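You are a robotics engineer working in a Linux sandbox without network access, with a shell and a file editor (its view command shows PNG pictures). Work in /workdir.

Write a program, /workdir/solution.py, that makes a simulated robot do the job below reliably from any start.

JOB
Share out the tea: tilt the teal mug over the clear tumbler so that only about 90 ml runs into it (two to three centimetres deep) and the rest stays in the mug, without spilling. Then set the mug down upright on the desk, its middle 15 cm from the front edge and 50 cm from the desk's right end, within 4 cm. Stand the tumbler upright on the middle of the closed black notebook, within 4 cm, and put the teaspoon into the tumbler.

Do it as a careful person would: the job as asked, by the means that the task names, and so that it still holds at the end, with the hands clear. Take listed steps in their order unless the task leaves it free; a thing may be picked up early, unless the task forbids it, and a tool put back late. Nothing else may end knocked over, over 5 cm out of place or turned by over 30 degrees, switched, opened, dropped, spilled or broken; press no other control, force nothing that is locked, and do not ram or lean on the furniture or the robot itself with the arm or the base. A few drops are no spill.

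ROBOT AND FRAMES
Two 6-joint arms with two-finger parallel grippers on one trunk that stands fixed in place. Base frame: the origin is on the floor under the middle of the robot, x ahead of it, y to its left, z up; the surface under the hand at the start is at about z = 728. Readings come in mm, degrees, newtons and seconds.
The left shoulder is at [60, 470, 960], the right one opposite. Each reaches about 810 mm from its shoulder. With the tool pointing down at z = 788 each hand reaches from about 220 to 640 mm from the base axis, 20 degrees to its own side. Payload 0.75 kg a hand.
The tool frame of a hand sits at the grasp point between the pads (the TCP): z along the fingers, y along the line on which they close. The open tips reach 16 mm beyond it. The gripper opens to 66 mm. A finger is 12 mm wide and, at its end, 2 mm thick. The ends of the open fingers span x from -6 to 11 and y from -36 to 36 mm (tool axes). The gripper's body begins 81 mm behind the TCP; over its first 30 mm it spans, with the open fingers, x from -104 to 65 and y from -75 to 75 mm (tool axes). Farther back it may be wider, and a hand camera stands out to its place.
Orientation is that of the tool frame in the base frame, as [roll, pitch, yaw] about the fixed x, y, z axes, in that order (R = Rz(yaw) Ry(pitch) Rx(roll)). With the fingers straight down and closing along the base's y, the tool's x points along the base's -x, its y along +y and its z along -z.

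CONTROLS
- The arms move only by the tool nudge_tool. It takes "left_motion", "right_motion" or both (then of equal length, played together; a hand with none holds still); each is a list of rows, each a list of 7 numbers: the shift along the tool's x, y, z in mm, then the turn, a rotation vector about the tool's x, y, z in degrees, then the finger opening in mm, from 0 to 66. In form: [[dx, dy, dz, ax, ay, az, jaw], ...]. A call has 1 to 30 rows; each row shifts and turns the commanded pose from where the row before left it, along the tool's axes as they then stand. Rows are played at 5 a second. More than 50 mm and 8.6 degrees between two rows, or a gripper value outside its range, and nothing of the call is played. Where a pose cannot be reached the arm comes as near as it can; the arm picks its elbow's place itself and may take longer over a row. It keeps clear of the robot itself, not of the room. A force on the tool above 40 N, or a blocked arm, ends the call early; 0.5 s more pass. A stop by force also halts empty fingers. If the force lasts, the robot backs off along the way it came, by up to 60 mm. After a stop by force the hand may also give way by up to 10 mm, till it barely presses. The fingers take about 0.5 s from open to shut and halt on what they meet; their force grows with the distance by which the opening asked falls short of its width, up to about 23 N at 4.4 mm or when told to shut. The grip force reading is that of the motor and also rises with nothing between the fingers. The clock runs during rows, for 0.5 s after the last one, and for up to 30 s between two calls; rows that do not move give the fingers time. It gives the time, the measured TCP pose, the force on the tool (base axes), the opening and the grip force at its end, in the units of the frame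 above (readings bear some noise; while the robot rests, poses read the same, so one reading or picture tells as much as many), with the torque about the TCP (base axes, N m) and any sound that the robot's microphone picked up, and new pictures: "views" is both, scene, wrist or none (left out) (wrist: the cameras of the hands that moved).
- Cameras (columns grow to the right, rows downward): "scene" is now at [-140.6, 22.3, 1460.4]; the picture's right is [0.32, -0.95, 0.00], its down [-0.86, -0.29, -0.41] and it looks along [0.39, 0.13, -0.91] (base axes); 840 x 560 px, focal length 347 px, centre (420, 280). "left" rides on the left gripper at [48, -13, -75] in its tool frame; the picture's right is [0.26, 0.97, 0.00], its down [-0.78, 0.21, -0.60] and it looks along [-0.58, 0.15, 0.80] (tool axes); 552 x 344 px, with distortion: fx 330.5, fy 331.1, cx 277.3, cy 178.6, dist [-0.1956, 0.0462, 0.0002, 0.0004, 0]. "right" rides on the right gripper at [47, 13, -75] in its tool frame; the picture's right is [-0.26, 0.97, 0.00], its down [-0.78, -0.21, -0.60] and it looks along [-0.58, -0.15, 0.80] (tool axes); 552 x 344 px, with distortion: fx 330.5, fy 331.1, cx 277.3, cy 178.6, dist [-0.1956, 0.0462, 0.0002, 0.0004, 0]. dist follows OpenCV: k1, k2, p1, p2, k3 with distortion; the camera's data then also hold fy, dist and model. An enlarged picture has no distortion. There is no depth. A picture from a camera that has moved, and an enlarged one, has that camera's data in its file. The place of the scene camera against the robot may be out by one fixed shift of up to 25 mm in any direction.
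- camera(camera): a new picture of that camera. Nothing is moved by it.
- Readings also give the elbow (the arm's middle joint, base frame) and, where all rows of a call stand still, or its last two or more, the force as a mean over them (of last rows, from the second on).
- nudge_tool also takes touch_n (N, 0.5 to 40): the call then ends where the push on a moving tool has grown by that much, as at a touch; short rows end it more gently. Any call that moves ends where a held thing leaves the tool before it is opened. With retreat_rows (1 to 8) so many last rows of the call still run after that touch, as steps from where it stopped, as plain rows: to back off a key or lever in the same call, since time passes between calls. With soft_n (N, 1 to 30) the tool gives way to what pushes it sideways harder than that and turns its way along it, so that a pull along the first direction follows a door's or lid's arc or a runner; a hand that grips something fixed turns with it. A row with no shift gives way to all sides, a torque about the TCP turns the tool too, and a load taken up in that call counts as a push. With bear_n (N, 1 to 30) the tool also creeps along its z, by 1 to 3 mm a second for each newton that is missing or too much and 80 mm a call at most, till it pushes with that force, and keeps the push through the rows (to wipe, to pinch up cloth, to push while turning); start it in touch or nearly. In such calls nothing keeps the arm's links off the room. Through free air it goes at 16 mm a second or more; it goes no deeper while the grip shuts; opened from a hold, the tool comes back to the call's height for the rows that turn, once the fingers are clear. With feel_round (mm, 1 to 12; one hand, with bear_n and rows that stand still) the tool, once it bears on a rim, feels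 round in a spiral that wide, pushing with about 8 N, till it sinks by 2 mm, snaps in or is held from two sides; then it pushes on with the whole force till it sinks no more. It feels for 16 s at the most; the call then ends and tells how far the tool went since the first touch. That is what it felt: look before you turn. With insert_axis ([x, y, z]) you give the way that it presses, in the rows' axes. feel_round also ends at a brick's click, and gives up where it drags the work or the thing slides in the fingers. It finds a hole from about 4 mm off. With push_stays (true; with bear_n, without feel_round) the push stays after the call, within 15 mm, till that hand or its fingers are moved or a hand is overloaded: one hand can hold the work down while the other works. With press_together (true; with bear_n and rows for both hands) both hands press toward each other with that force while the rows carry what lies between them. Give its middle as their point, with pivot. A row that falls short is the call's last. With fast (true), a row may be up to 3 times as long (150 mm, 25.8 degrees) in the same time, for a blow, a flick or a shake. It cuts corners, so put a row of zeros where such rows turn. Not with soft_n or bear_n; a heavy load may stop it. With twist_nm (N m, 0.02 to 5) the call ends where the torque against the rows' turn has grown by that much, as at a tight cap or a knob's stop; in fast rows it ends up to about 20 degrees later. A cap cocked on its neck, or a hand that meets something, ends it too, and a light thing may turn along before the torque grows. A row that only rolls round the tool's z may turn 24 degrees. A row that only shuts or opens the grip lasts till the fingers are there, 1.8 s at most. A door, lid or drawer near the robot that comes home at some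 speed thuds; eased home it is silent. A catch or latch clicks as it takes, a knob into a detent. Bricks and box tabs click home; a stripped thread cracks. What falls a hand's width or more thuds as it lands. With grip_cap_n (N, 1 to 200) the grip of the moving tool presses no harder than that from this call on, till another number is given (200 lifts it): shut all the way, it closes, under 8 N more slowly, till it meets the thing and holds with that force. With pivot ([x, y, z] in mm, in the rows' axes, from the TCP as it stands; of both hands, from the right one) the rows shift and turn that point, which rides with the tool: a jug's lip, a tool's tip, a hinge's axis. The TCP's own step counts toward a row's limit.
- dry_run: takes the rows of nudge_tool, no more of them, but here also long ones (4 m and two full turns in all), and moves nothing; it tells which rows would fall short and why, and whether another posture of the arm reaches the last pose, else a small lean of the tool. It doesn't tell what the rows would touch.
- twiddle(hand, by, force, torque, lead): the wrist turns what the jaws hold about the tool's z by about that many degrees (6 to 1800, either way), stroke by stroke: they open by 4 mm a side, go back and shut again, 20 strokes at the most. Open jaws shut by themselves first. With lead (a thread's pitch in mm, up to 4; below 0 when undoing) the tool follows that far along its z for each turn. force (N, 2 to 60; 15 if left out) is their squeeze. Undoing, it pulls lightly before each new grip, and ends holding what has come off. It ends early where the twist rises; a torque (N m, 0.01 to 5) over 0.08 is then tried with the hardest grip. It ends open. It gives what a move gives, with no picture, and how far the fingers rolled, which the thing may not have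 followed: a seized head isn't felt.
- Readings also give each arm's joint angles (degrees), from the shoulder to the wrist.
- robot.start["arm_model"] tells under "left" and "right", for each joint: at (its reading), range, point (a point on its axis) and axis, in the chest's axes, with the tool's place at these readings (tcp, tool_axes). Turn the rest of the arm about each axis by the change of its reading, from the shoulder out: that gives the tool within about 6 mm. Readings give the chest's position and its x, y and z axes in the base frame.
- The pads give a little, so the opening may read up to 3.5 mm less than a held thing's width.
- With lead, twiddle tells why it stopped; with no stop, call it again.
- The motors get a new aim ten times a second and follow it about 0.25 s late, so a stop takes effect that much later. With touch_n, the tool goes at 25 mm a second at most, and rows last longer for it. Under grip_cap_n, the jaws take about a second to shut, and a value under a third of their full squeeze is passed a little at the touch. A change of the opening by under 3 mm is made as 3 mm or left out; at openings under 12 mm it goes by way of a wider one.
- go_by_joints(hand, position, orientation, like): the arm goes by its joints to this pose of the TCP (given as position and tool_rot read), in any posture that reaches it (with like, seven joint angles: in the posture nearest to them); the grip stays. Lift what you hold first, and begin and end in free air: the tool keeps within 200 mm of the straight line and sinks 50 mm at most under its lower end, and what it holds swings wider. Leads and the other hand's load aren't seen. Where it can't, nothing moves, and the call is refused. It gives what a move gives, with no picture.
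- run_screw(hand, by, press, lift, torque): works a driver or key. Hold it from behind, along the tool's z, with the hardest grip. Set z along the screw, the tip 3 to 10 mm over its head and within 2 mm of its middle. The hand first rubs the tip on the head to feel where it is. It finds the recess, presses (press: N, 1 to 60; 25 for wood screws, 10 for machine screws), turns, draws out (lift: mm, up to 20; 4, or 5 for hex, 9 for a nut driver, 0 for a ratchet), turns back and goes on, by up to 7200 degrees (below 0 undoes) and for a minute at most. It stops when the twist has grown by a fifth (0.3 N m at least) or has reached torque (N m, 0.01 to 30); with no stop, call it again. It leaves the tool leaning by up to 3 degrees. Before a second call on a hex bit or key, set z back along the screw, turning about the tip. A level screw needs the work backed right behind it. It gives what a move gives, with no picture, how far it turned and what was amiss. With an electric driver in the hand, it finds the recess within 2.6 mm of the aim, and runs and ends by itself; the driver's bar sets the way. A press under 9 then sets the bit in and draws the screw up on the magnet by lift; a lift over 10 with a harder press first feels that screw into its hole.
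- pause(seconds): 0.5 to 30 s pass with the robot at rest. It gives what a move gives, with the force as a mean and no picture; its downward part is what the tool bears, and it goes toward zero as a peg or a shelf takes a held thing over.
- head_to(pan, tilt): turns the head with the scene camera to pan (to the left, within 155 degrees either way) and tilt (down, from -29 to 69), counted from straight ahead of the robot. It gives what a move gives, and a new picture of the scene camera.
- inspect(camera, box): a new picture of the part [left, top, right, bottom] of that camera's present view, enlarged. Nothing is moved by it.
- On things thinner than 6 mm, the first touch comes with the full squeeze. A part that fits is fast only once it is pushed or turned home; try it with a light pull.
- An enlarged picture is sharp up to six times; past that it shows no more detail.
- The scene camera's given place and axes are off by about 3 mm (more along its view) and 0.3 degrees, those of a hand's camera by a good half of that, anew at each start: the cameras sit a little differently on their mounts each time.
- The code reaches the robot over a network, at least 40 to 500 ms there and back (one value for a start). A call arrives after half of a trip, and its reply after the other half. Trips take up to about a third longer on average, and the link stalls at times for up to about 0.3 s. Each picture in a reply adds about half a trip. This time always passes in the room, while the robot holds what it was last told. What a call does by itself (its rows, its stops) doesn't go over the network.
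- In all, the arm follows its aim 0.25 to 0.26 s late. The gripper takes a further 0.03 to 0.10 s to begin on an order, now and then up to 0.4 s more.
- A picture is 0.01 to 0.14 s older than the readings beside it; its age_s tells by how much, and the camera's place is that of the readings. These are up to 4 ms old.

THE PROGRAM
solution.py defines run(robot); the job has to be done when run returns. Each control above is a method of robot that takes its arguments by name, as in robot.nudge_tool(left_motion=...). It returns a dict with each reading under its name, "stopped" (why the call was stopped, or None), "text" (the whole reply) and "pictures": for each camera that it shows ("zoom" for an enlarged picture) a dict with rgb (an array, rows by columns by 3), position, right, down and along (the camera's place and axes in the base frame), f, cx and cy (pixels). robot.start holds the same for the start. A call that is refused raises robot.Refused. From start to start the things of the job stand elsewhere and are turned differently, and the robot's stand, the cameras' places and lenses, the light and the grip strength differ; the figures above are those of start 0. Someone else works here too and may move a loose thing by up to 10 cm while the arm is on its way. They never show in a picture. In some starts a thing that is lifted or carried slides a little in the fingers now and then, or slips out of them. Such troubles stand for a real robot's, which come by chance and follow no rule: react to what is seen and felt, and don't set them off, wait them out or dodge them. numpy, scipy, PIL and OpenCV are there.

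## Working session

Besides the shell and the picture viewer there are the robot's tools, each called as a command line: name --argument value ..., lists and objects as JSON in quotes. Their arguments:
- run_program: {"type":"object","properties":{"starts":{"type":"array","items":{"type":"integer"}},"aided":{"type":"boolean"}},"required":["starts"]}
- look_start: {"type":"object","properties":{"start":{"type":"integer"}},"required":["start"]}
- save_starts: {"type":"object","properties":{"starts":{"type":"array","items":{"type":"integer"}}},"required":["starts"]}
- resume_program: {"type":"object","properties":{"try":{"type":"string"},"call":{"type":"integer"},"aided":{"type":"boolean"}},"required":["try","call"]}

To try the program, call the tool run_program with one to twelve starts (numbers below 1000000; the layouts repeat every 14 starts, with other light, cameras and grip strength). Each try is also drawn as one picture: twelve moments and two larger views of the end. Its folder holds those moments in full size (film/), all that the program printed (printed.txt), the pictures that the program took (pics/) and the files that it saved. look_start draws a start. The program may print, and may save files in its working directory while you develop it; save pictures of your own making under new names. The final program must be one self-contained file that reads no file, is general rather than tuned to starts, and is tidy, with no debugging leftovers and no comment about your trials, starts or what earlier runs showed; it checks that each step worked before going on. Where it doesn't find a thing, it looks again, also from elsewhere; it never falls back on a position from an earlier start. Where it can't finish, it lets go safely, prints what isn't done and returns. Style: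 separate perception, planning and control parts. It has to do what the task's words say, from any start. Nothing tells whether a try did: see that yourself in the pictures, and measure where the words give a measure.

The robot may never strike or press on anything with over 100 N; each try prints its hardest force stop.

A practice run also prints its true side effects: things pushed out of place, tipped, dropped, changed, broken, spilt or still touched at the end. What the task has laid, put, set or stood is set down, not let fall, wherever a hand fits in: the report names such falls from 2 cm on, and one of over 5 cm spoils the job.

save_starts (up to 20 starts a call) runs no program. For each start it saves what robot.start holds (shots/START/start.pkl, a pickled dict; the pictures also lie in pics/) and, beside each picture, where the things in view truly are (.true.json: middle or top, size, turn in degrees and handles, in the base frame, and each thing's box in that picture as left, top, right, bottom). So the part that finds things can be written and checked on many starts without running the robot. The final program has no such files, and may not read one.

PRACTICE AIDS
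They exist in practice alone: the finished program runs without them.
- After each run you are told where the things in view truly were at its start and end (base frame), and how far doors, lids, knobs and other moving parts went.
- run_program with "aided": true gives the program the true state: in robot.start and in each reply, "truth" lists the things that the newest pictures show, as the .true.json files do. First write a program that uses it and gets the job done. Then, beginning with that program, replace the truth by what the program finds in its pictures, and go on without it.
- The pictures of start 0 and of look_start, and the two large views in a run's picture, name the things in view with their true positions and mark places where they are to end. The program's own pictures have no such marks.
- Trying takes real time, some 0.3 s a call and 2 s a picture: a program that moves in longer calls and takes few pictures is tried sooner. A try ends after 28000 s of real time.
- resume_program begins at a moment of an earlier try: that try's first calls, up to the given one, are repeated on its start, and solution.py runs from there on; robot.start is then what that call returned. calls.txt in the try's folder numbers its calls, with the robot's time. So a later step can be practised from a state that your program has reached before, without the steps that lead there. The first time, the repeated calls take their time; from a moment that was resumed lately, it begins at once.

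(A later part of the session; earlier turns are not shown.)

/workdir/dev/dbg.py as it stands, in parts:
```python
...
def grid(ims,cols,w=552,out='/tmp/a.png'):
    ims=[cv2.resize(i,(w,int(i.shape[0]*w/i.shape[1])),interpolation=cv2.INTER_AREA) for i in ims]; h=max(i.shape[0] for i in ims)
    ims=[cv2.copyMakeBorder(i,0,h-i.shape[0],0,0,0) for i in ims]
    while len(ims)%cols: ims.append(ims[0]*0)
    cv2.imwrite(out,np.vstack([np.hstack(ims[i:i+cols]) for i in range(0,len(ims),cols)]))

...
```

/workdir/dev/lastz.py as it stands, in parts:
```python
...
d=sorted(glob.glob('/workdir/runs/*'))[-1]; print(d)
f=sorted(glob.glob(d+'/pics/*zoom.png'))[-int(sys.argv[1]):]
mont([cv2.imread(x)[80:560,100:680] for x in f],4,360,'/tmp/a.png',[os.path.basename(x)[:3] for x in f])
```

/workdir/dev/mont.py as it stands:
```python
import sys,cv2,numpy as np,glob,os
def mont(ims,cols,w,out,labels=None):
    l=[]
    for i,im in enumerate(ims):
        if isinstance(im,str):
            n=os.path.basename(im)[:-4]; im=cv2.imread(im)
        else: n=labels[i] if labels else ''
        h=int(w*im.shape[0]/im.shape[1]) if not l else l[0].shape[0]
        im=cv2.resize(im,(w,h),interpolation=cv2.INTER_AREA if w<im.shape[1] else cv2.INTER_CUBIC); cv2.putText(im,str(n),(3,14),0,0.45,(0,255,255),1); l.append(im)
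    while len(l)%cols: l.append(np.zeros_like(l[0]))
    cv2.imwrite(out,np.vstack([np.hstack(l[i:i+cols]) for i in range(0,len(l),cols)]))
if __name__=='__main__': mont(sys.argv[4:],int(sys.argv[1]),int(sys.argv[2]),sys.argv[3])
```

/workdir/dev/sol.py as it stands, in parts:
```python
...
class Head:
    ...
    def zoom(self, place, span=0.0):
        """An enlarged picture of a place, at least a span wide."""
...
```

View /workdir/runs/033_start316/film.png

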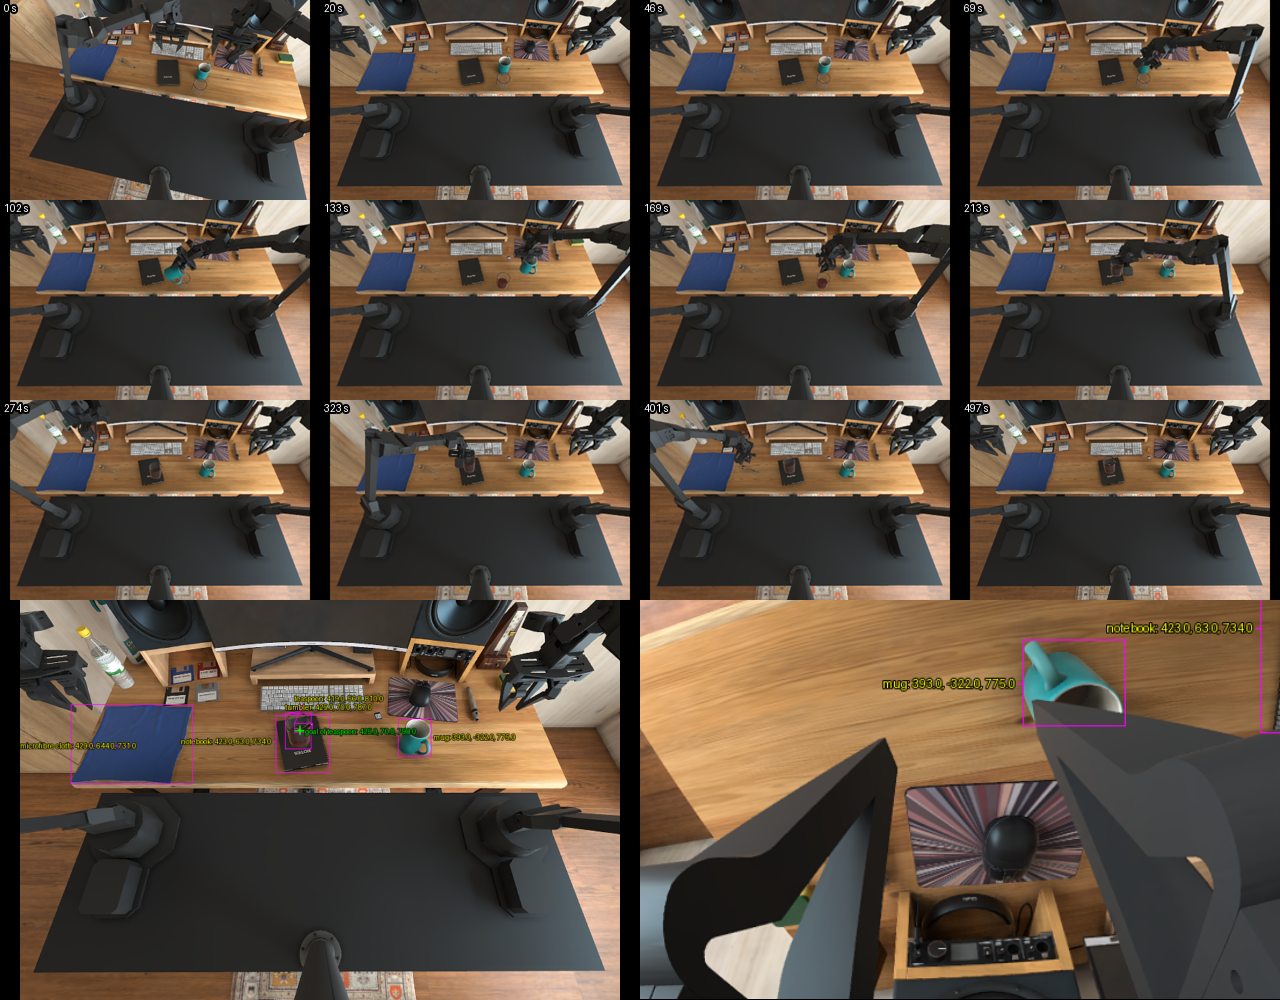

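```bash
cd /workdir/dev; cat > t53.py <<'E'
from dbg import *
import sys,os
ims=[]
for d in sorted(sum((glob.glob(f'/workdir/runs/{p}_*') for p in sys.argv[1:]),[])):
    f=sorted(glob.glob(d+'/pics/*zoom.png'))[-1]; im=cv2.imread(f); h,w=im.shape[:2]; im=im[:,w//6:5*w//6].copy()
    im=np.clip(im*1.5,0,255).astype(np.uint8); cv2.putText(im,d[-3:],(8,40),0,1.3,(0,255,255),3); ims.append(im)
grid(ims,7,270)
E
python t53.py 033 034
```

```text
(no output)
```

View /tmp/a.png

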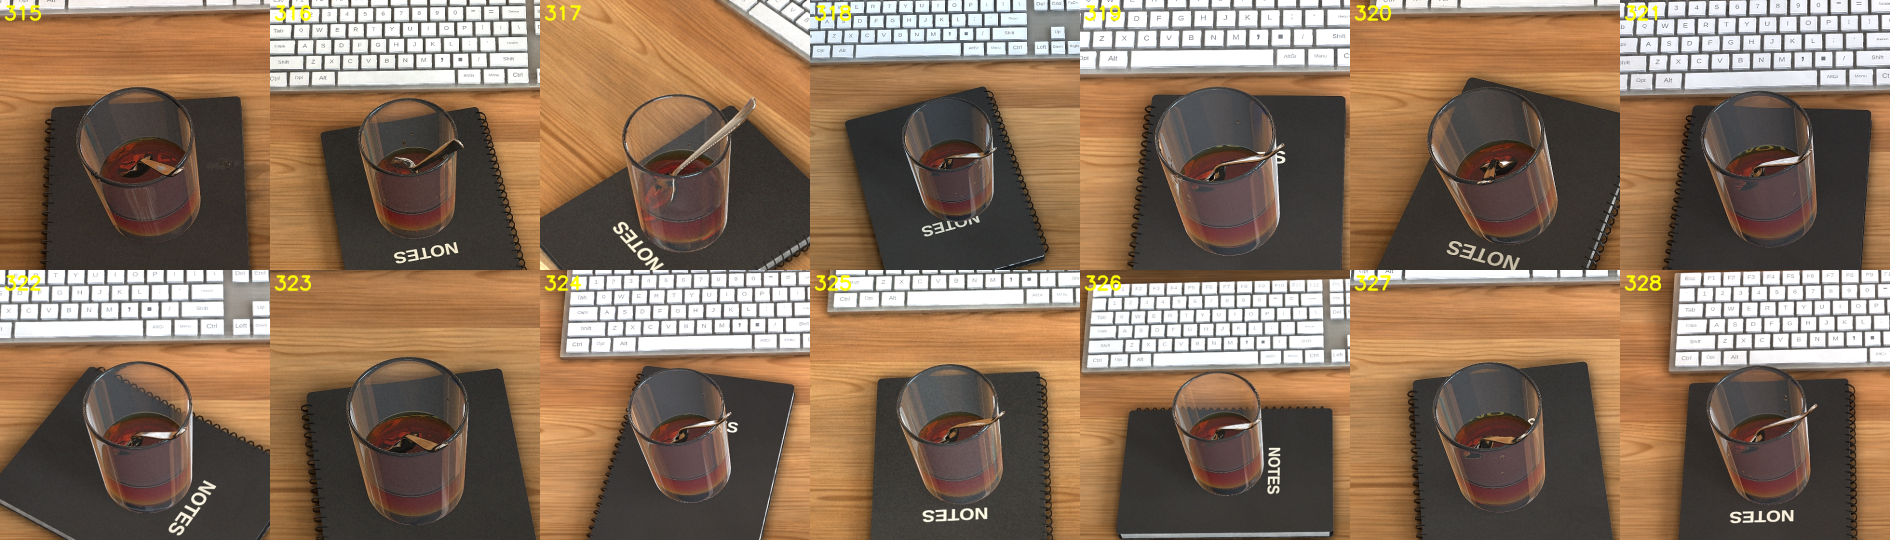

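run_program --starts '[40001,40002,40003,40004,40005,40006,40007]'

```text
start 40001: the program ran to its end; ended at 385 s after 196 calls; force stops 0; side effects: none; picture: runs/035_start40001/film.png
truly, at the start (base frame, mm): mug middle [407.0, -176.0, 775.0], turned 176.0 degrees; tumbler middle [445.0, -37.0, 774.0], turned 7.0 degrees; desk front top [385.0, -100.0, 728.0], turned -90.0 degrees; notebook middle [378.0, 135.0, 734.0], turned 93.0 degrees; teaspoon middle [452.0, 296.0, 735.0], turned -56.0 degrees; space bar middle [579.0, 143.0, 736.0], slid to -0.0 (shut 0.0, open 2.0); alt key middle [578.0, 212.0, 736.0], slid to -0.0 (shut 0.0, open 2.0); opt key middle [577.0, 235.0, 736.0], slid to -0.0 (shut 0.0, open 2.0); altgr key middle [580.0, 73.0, 736.0], slid to -0.0 (shut 0.0, open 2.0); v key middle [597.0, 170.0, 738.0], slid to -0.0 (shut 0.0, open 2.0); b key middle [597.0, 152.0, 738.0], slid to -0.0 (shut 0.0, open 2.0); ctrl key middle [577.0, 258.0, 736.0], slid to -0.0 (shut 0.0, open 2.0); c key middle [597.0, 187.0, 738.0], slid to -0.0 (shut 0.0, open 2.0); n key middle [598.0, 135.0, 738.0], slid to -0.0 (shut 0.0, open 2.0); x key middle [596.0, 205.0, 738.0], slid to -0.0 (shut 0.0, open 2.0); m key middle [598.0, 117.0, 738.0], slid to -0.0 (shut 0.0, open 2.0)
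truly, at the end (base frame, mm): mug middle [403.0, -273.0, 775.0], turned 176.0 degrees; tumbler middle [378.0, 133.0, 787.0], turned 5.0 degrees; desk front top [385.0, -100.0, 728.0], turned -90.0 degrees; notebook middle [378.0, 135.0, 734.0], turned 93.0 degrees; teaspoon middle [369.0, 124.0, 808.0], turned 51.0 degrees; microfibre cloth middle [429.0, 694.0, 731.0], its own corners [[264.0, 864.0, 731.0], [262.0, 540.0, 732.0], [585.0, 532.0, 731.0], [587.0, 855.0, 733.0]], 100% lying open; condenser microphone middle [600.0, -530.0, 738.0], turned 87.0 degrees
truly, parts that move: space bar slides from 0 (shut) to 2 (open) mm: -0 at the start, -0 to -0 on the way, -0 at the end; alt key slides from 0 (shut) to 2 (open) mm: -0 at the start, -0 to -0 on the way, -0 at the end; opt key slides from 0 (shut) to 2 (open) mm: -0 at the start, -0 to -0 on the way, -0 at the end; altgr key slides from 0 (shut) to 2 (open) mm: -0 at the start, -0 to -0 on the way, -0 at the end; v key slides from 0 (shut) to 2 (open) mm: -0 at the start, -0 to -0 on the way, -0 at the end; b key slides from 0 (shut) to 2 (open) mm: -0 at the start, -0 to -0 on the way, -0 at the end; ctrl key slides from 0 (shut) to 2 (open) mm: -0 at the start, -0 to -0 on the way, -0 at the end; c key slides from 0 (shut) to 2 (open) mm: -0 at the start, -0 to -0 on the way, -0 at the end
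The tumbler holds 90 ml.
The job is done.

start 40002: the program ran to its end; ended at 335 s after 195 calls; force stops 0; side effects: none; picture: runs/035_start40002/film.png
truly, at the start (base frame, mm): mug middle [366.0, -262.0, 775.0], turned -95.0 degrees; tumbler middle [286.0, -134.0, 774.0], turned 113.0 degrees; desk front top [335.0, -100.0, 728.0], turned -90.0 degrees; notebook middle [387.0, 112.0, 734.0], turned -180.0 degrees; teaspoon middle [308.0, 350.0, 735.0], turned -27.0 degrees; memory card middle [496.0, -168.0, 729.0], turned -78.0 degrees; monitor power button middle [671.0, -215.0, 868.0], slid to -0.0 (shut 0.0, open 2.0); keypad equals key middle [553.0, -109.0, 738.0], slid to -0.0 (shut 0.0, open 2.0); usb stick middle [579.0, -172.0, 732.0], turned -105.0 degrees; wireless mouse middle [595.0, -338.0, 752.0], turned -104.0 degrees; keypad zero key middle [533.0, -66.0, 736.0], slid to -0.0 (shut 0.0, open 2.0); keypad plus key middle [571.0, -109.0, 739.0], slid to -0.0 (shut 0.0, open 2.0); input one release tab middle [701.0, -310.0, 857.0], turned to -0.0 degrees (shut 0.0, open 30.0); keypad two key middle [552.0, -74.0, 738.0], slid to -0.0 (shut 0.0, open 2.0); input two release tab middle [693.0, -352.0, 857.0], turned to -0.0 degrees (shut 0.0, open 30.0); input one gain knob middle [696.0, -331.0, 849.0], turned to 0.0 degrees (shut 0.0, open 270.0)
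truly, at the end (base frame, mm): mug middle [368.0, -276.0, 775.0], turned 15.0 degrees; tumbler middle [383.0, 106.0, 787.0], turned 120.0 degrees; desk front top [335.0, -100.0, 728.0], turned -90.0 degrees; notebook middle [387.0, 112.0, 734.0], turned -180.0 degrees; teaspoon middle [374.0, 97.0, 808.0], turned 47.0 degrees; microfibre cloth middle [379.0, 694.0, 731.0], its own corners [[214.0, 864.0, 731.0], [212.0, 540.0, 732.0], [535.0, 532.0, 731.0], [537.0, 855.0, 733.0]], 100% lying open; condenser microphone middle [550.0, -530.0, 738.0], turned 87.0 degrees; headphone volume knob middle [668.0, -490.0, 849.0], turned to 0.0 degrees (shut 0.0, open 270.0); wireless mouse middle [595.0, -338.0, 752.0], turned -104.0 degrees; main volume knob middle [673.0, -461.0, 842.0], turned to 45.0 degrees (shut 0.0, open 270.0); mouse pad middle [580.0, -346.0, 729.0], turned -98.0 degrees; floppy disk middle [595.0, 605.0, 730.0], turned -84.0 degrees; right mouse button middle [619.0, -360.0, 762.0], slid to -0.0 (shut 0.0, open 1.0); headphone plug middle [678.0, -492.0, 822.0], turned -100.0 degrees
truly, parts that move: monitor power button slides from 0 (shut) to 2 (open) mm: -0 at the start, -0 to -0 on the way, -0 at the end; keypad equals key slides from 0 (shut) to 2 (open) mm: -0 at the start, -0 to -0 on the way, -0 at the end; keypad zero key slides from 0 (shut) to 2 (open) mm: -0 at the start, -0 to -0 on the way, -0 at the end; keypad plus key slides from 0 (shut) to 2 (open) mm: -0 at the start, -0 to -0 on the way, -0 at the end; input one release tab turns from 0 (shut) to 30 (open) degrees: -0 at the start, -0 to -0 on the way, -0 at the end; keypad two key slides from 0 (shut) to 2 (open) mm: -0 at the start, -0 to -0 on the way, -0 at the end;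 input two release tab turns from 0 (shut) to 30 (open) degrees: -0 at the start, -0 to -0 on the way, -0 at the end; input one gain knob turns from 0 (shut) to 270 (open) degrees: 0 at the start, 0 to 0 on the way, 0 at the end
The tumbler holds 97 ml.
The job is done.

start 40003: the program ran to its end; ended at 360 s after 197 calls; force stops 0; side effects: none; picture: runs/035_start40003/film.png
truly, at the start (base frame, mm): mug middle [446.0, -212.0, 775.0], turned 86.0 degrees; tumbler middle [338.0, -93.0, 774.0], turned -162.0 degrees; desk front top [385.0, -100.0, 728.0], turned -90.0 degrees; notebook middle [360.0, 96.0, 734.0], turned -82.0 degrees; teaspoon middle [289.0, 328.0, 735.0], turned -66.0 degrees; space bar middle [579.0, 143.0, 736.0], slid to -0.0 (shut 0.0, open 2.0); altgr key middle [580.0, 73.0, 736.0], slid to -0.0 (shut 0.0, open 2.0); menu key middle [581.0, 50.0, 736.0], slid to -0.0 (shut 0.0, open 2.0); right ctrl key middle [581.0, 27.0, 736.0], slid to -0.0 (shut 0.0, open 2.0); m key middle [598.0, 117.0, 738.0], slid to -0.0 (shut 0.0, open 2.0); comma key middle [599.0, 99.0, 738.0], slid to -0.0 (shut 0.0, open 2.0); n key middle [598.0, 135.0, 738.0], slid to -0.0 (shut 0.0, open 2.0); point key middle [599.0, 82.0, 738.0], slid to -0.0 (shut 0.0, open 2.0); alt key middle [578.0, 212.0, 736.0], slid to -0.0 (shut 0.0, open 2.0); b key middle [597.0, 152.0, 738.0], slid to -0.0 (shut 0.0, open 2.0); slash key middle [599.0, 64.0, 738.0], slid to -0.0 (shut 0.0, open 2.0)
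truly, at the end (base frame, mm): mug middle [394.0, -269.0, 775.0], turned -174.0 degrees; tumbler middle [352.0, 106.0, 787.0], turned 115.0 degrees; desk front top [385.0, -100.0, 728.0], turned -90.0 degrees; notebook middle [360.0, 96.0, 734.0], turned -82.0 degrees; teaspoon middle [335.0, 106.0, 809.0], turned 35.0 degrees; microfibre cloth middle [429.0, 694.0, 731.0], its own corners [[264.0, 864.0, 731.0], [262.0, 540.0, 732.0], [585.0, 532.0, 731.0], [587.0, 855.0, 733.0]], 100% lying open; condenser microphone middle [600.0, -530.0, 738.0], turned 87.0 degrees
truly, parts that move: space bar slides from 0 (shut) to 2 (open) mm: -0 at the start, -0 to -0 on the way, -0 at the end; altgr key slides from 0 (shut) to 2 (open) mm: -0 at the start, -0 to -0 on the way, -0 at the end; menu key slides from 0 (shut) to 2 (open) mm: -0 at the start, -0 to -0 on the way, -0 at the end; right ctrl key slides from 0 (shut) to 2 (open) mm: -0 at the start, -0 to -0 on the way, -0 at the end; m key slides from 0 (shut) to 2 (open) mm: -0 at the start, -0 to -0 on the way, -0 at the end; comma key slides from 0 (shut) to 2 (open) mm: -0 at the start, -0 to -0 on the way, -0 at the end; n key slides from 0 (shut) to 2 (open) mm: -0 at the start, -0 to -0 on the way, -0 at the end; point key slides from 0 (shut) to 2 (open) mm: -0 at the start, -0 to -0 on the way, -0 at the end
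The tumbler holds 93 ml.
The job is done.

start 40004: the program ran to its end; ended at 341 s after 153 calls; force stops 0; side effects: none; picture: runs/035_start40004/film.png
truly, at the start (base frame, mm): mug middle [345.0, -184.0, 775.0], turned 23.0 degrees; tumbler middle [331.0, -39.0, 774.0], turned 104.0 degrees; desk front top [335.0, -150.0, 728.0], turned -90.0 degrees; notebook middle [392.0, 122.0, 734.0], turned 92.0 degrees; teaspoon middle [297.0, 301.0, 735.0], turned -107.0 degrees; space bar middle [529.0, 93.0, 736.0], slid to -0.0 (shut 0.0, open 2.0); alt key middle [528.0, 163.0, 736.0], slid to -0.0 (shut 0.0, open 2.0); altgr key middle [530.0, 23.0, 736.0], slid to -0.0 (shut 0.0, open 2.0); b key middle [547.0, 102.0, 738.0], slid to -0.0 (shut 0.0, open 2.0); n key middle [548.0, 85.0, 738.0], slid to -0.0 (shut 0.0, open 2.0); v key middle [547.0, 120.0, 738.0], slid to -0.0 (shut 0.0, open 2.0); memory card middle [496.0, -218.0, 729.0], turned -78.0 degrees; m key middle [548.0, 67.0, 738.0], slid to -0.0 (shut 0.0, open 2.0); opt key middle [527.0, 185.0, 736.0], slid to -0.0 (shut 0.0, open 2.0); c key middle [547.0, 137.0, 738.0], slid to -0.0 (shut 0.0, open 2.0); comma key middle [549.0, 49.0, 738.0], slid to -0.0 (shut 0.0, open 2.0)
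truly, at the end (base frame, mm): mug middle [345.0, -322.0, 775.0], turned -160.0 degrees; tumbler middle [396.0, 120.0, 787.0], turned 124.0 degrees; desk front top [335.0, -150.0, 728.0], turned -90.0 degrees; notebook middle [392.0, 122.0, 734.0], turned 92.0 degrees; teaspoon middle [387.0, 110.0, 808.0], turned 62.0 degrees; microfibre cloth middle [379.0, 644.0, 731.0], its own corners [[214.0, 814.0, 731.0], [211.0, 490.0, 732.0], [535.0, 482.0, 731.0], [537.0, 805.0, 733.0]], 100% lying open; right speaker power switch middle [669.0, -533.0, 1109.0], turned to -11.0 degrees (shut -11.0, open 11.0); wireless mouse middle [595.0, -388.0, 752.0], turned -104.0 degrees; condenser microphone middle [550.0, -580.0, 738.0], turned 87.0 degrees; memory card middle [496.0, -218.0, 729.0], turned -78.0 degrees; mouse pad middle [580.0, -396.0, 729.0], turned -98.0 degrees; right mouse button middle [619.0, -410.0, 762.0], slid to -0.0 (shut 0.0, open 1.0); floppy disk middle [595.0, 555.0, 730.0], turned -84.0 degrees; headphone volume knob middle [668.0, -540.0, 849.0], turned to 0.0 degrees (shut 0.0, open 270.0); main volume knob middle [673.0, -511.0, 842.0], turned to 45.0 degrees (shut 0.0, open 270.0); monitor mix knob middle [686.0, -442.0, 848.0], turned to 135.0 degrees (shut 0.0, open 270.0)
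truly, parts that move: space bar slides from 0 (shut) to 2 (open) mm: -0 at the start, -0 to -0 on the way, -0 at the end; alt key slides from 0 (shut) to 2 (open) mm: -0 at the start, -0 to -0 on the way, -0 at the end; altgr key slides from 0 (shut) to 2 (open) mm: -0 at the start, -0 to -0 on the way, -0 at the end; b key slides from 0 (shut) to 2 (open) mm: -0 at the start, -0 to -0 on the way, -0 at the end; n key slides from 0 (shut) to 2 (open) mm: -0 at the start, -0 to -0 on the way, -0 at the end; v key slides from 0 (shut) to 2 (open) mm: -0 at the start, -0 to -0 on the way, -0 at the end; m key slides from 0 (shut) to 2 (open) mm: -0 at the start, -0 to -0 on the way, -0 at the end; opt key slides from 0 (shut) to 2 (open) mm: -0 at the start, -0 to -0 on the way, -0 at the end
The tumbler holds 80 ml.
The job is done.

start 40005: the program ran to its end; ended at 272 s after 148 calls; force stops 0; side effects: none; picture: runs/035_start40005/film.png
truly, at the start (base frame, mm): mug middle [301.0, -261.0, 775.0], turned 163.0 degrees; tumbler middle [352.0, -41.0, 774.0], turned -109.0 degrees; desk front top [285.0, -100.0, 728.0], turned -90.0 degrees; notebook middle [269.0, 124.0, 734.0], turned -86.0 degrees; teaspoon middle [351.0, 269.0, 735.0], turned -7.0 degrees; memory card middle [446.0, -168.0, 729.0], turned -78.0 degrees; enter key middle [484.0, -109.0, 736.0], slid to -0.0 (shut 0.0, open 2.0); keypad point key middle [484.0, -92.0, 736.0], slid to -0.0 (shut 0.0, open 2.0); keypad zero key middle [483.0, -65.0, 736.0], slid to -0.0 (shut 0.0, open 2.0); keypad equals key middle [503.0, -109.0, 738.0], slid to -0.0 (shut 0.0, open 2.0); monitor power button middle [621.0, -215.0, 868.0], slid to -0.0 (shut 0.0, open 2.0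); keypad three key middle [503.0, -91.0, 738.0], slid to -0.0 (shut 0.0, open 2.0); keypad two key middle [502.0, -74.0, 738.0], slid to -0.0 (shut 0.0, open 2.0); right key middle [483.0, -34.0, 736.0], slid to -0.0 (shut 0.0, open 2.0); keypad plus key middle [521.0, -109.0, 739.0], slid to -0.0 (shut 0.0, open 2.0); keypad one key middle [502.0, -56.0, 738.0], slid to -0.0 (shut 0.0, open 2.0)
truly, at the end (base frame, mm): mug middle [296.0, -279.0, 775.0], turned -159.0 degrees; tumbler middle [276.0, 123.0, 787.0], turned -106.0 degrees; desk front top [285.0, -100.0, 728.0], turned -90.0 degrees; notebook middle [269.0, 124.0, 734.0], turned -86.0 degrees; teaspoon middle [266.0, 114.0, 808.0], turned 37.0 degrees; microfibre cloth middle [329.0, 694.0, 731.0], its own corners [[163.0, 864.0, 731.0], [161.0, 540.0, 732.0], [484.0, 532.0, 731.0], [486.0, 855.0, 733.0]], 100% lying open; condenser microphone middle [500.0, -530.0, 738.0], turned 87.0 degrees; headphone volume knob middle [618.0, -490.0, 849.0], turned to 0.0 degrees (shut 0.0, open 270.0); main volume knob middle [623.0, -461.0, 842.0], turned to 45.0 degrees (shut 0.0, open 270.0); headphone plug middle [628.0, -492.0, 822.0], turned -100.0 degrees; monitor mix knob middle [636.0, -392.0, 848.0], turned to 135.0 degrees (shut 0.0, open 270.0); wireless mouse middle [545.0, -338.0, 752.0], turned -104.0 degrees; input two gain knob middle [639.0, -373.0, 849.0], turned to 0.0 degrees (shut 0.0, open 270.0); right mouse button middle [570.0, -360.0, 762.0], slid to -0.0 (shut 0.0, open 1.0); mouse pad middle [530.0, -346.0, 729.0], turned -98.0 degrees; input two release tab middle [643.0, -352.0, 857.0], turned to -0.0 degrees (shut 0.0, open 30.0)
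truly, parts that move: enter key slides from 0 (shut) to 2 (open) mm: -0 at the start, -0 to -0 on the way, -0 at the end; keypad point key slides from 0 (shut) to 2 (open) mm: -0 at the start, -0 to -0 on the way, -0 at the end; keypad zero key slides from 0 (shut) to 2 (open) mm: -0 at the start, -0 to -0 on the way, -0 at the end; keypad equals key slides from 0 (shut) to 2 (open) mm: -0 at the start, -0 to -0 on the way, -0 at the end; monitor power button slides from 0 (shut) to 2 (open) mm: -0 at the start, -0 to -0 on the way, -0 at the end; keypad three key slides from 0 (shut) to 2 (open) mm: -0 at the start, -0 to -0 on the way, -0 at the end; keypad two key slides from 0 (shut) to 2 (open) mm: -0 at the start, -0 to -0 on the way, -0 at the end; right key slides from 0 (shut) to 2 (open) mm: -0 at the start, -0 to -0 on the way, -0 at the end
The tumbler holds 90 ml.
The job is done.

start 40006: the program ran to its end; ended at 403 s after 218 calls; force stops 0; side effects: none; picture: runs/035_start40006/film.png
truly, at the start (base frame, mm): mug middle [450.0, -170.0, 775.0], turned -28.0 degrees; tumbler middle [310.0, -145.0, 774.0], turned 45.0 degrees; desk front top [385.0, -150.0, 728.0], turned -90.0 degrees; notebook middle [423.0, 63.0, 734.0], turned 102.0 degrees; teaspoon middle [438.0, 366.0, 735.0], turned 68.0 degrees; space bar middle [579.0, 93.0, 736.0], slid to -0.0 (shut 0.0, open 2.0); altgr key middle [580.0, 23.0, 736.0], slid to -0.0 (shut 0.0, open 2.0); menu key middle [581.0, 0.0, 736.0], slid to -0.0 (shut 0.0, open 2.0); m key middle [598.0, 67.0, 738.0], slid to -0.0 (shut 0.0, open 2.0); n key middle [598.0, 85.0, 738.0], slid to -0.0 (shut 0.0, open 2.0); alt key middle [578.0, 162.0, 736.0], slid to -0.0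 (shut 0.0, open 2.0); comma key middle [599.0, 49.0, 738.0], slid to -0.0 (shut 0.0, open 2.0); right ctrl key middle [581.0, -23.0, 736.0], slid to -0.0 (shut 0.0, open 2.0); b key middle [597.0, 102.0, 738.0], slid to -0.0 (shut 0.0, open 2.0); point key middle [599.0, 32.0, 738.0], slid to -0.0 (shut 0.0, open 2.0); v key middle [597.0, 120.0, 738.0], slid to -0.0 (shut 0.0, open 2.0)
truly, at the end (base frame, mm): mug middle [390.0, -314.0, 775.0], turned -177.0 degrees; tumbler middle [423.0, 66.0, 787.0], turned -70.0 degrees; desk front top [385.0, -150.0, 728.0], turned -90.0 degrees; notebook middle [423.0, 63.0, 734.0], turned 102.0 degrees; teaspoon middle [417.0, 54.0, 808.0], turned 56.0 degrees; microfibre cloth middle [429.0, 644.0, 731.0], its own corners [[264.0, 814.0, 731.0], [261.0, 490.0, 732.0], [585.0, 482.0, 731.0], [587.0, 805.0, 733.0]], 100% lying open
truly, parts that move: space bar slides from 0 (shut) to 2 (open) mm: -0 at the start, -0 to -0 on the way, -0 at the end; altgr key slides from 0 (shut) to 2 (open) mm: -0 at the start, -0 to -0 on the way, -0 at the end; menu key slides from 0 (shut) to 2 (open) mm: -0 at the start, -0 to -0 on the way, -0 at the end; m key slides from 0 (shut) to 2 (open) mm: -0 at the start, -0 to -0 on the way, -0 at the end; n key slides from 0 (shut) to 2 (open) mm: -0 at the start, -0 to -0 on the way, -0 at the end; alt key slides from 0 (shut) to 2 (open) mm: -0 at the start, -0 to -0 on the way, -0 at the end; comma key slides from 0 (shut) to 2 (open) mm: -0 at the start, -0 to -0 on the way, -0 at the end; right ctrl key slides from 0 (shut) to 2 (open) mm: -0 at the start, -0 to -0 on the way, -0 at the end
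The tumbler holds 73 ml.
The tumbler holds 82 ml.
The job is done.

start 40007: the program ran to its end; ended at 363 s after 183 calls; force stops 0; side effects: none; picture: runs/035_start40007/film.png
truly, at the start (base frame, mm): mug middle [297.0, -211.0, 775.0], turned 41.0 degrees; tumbler middle [433.0, -158.0, 774.0], turned 177.0 degrees; desk front top [378.0, -95.0, 728.0], turned -135.0 degrees; notebook middle [483.0, 35.0, 734.0], turned 38.0 degrees; teaspoon middle [639.0, 270.0, 735.0], turned 128.0 degrees; memory card middle [444.0, -257.0, 729.0], turned -123.0 degrees; enter key middle [513.0, -243.0, 736.0], slid to -0.0 (shut 0.0, open 2.0); keypad point key middle [525.0, -230.0, 736.0], slid to -0.0 (shut 0.0, open 2.0); keypad equals key middle [526.0, -256.0, 738.0], slid to -0.0 (shut 0.0, open 2.0); keypad zero key middle [543.0, -211.0, 736.0], slid to -0.0 (shut 0.0, open 2.0); keypad three key middle [538.0, -243.0, 738.0], slid to -0.0 (shut 0.0, open 2.0); usb stick middle [500.0, -319.0, 732.0], turned -150.0 degrees; keypad plus key middle [539.0, -269.0, 739.0], slid to -0.0 (shut 0.0, open 2.0); keypad two key middle [550.0, -230.0, 738.0], slid to -0.0 (shut 0.0, open 2.0); keypad six key middle [552.0, -256.0, 739.0], slid to -0.0 (shut 0.0, open 2.0); keypad one key middle [563.0, -218.0, 738.0], slid to -0.0 (shut 0.0, open 2.0)
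truly, at the end (base frame, mm): mug middle [284.0, -228.0, 775.0], turned 15.0 degrees; tumbler middle [492.0, 35.0, 787.0], turned -167.0 degrees; desk front top [378.0, -95.0, 728.0], turned -135.0 degrees; notebook middle [483.0, 35.0, 734.0], turned 38.0 degrees; teaspoon middle [492.0, 22.0, 808.0], turned 96.0 degrees; right speaker power switch middle [344.0, -603.0, 1109.0], turned to -11.0 degrees (shut -11.0, open 11.0); monitor mix knob middle [420.0, -550.0, 848.0], turned to 135.0 degrees (shut 0.0, open 270.0); input two gain knob middle [436.0, -539.0, 849.0], turned to 0.0 degrees (shut 0.0, open 270.0); main volume knob middle [362.0, -590.0, 842.0], turned to 45.0 degrees (shut 0.0, open 270.0); headphone volume knob middle [338.0, -607.0, 849.0], turned to 0.0 degrees (shut 0.0, open 270.0); input one gain knob middle [471.0, -514.0, 849.0], turned to 0.0 degrees (shut 0.0, open 270.0); headphone plug middle [344.0, -615.0, 822.0], turned -145.0 degrees; monitor power button middle [535.0, -415.0, 868.0], slid to -0.0 (shut 0.0, open 2.0); right mouse button middle [396.0, -481.0, 762.0], slid to -0.0 (shut 0.0, open 1.0); scroll wheel middle [409.0, -473.0, 760.0], turned to 0.0 degrees (shut 0.0, open 360.0); left mouse button middle [422.0, -465.0, 762.0], slid to -0.0 (shut 0.0, open 1.0)
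truly, parts that move: enter key slides from 0 (shut) to 2 (open) mm: -0 at the start, -0 to -0 on the way, -0 at the end; keypad point key slides from 0 (shut) to 2 (open) mm: -0 at the start, -0 to -0 on the way, -0 at the end; keypad equals key slides from 0 (shut) to 2 (open) mm: -0 at the start, -0 to -0 on the way, -0 at the end; keypad zero key slides from 0 (shut) to 2 (open) mm: -0 at the start, -0 to -0 on the way, -0 at the end; keypad three key slides from 0 (shut) to 2 (open) mm: -0 at the start, -0 to -0 on the way, -0 at the end; keypad plus key slides from 0 (shut) to 2 (open) mm: -0 at the start, -0 to -0 on the way, -0 at the end; keypad two key slides from 0 (shut) to 2 (open) mm: -0 at the start, -0 to -0 on the way, -0 at the end; keypad six key slides from 0 (shut) to 2 (open) mm: -0 at the start, -0 to -0 on the way, -0 at the end
The tumbler holds 89 ml.
While standing the tumbler on the notebook: the right arm was stopped in row 12 (right hand): the held thing left the tool.
The job is done.
```

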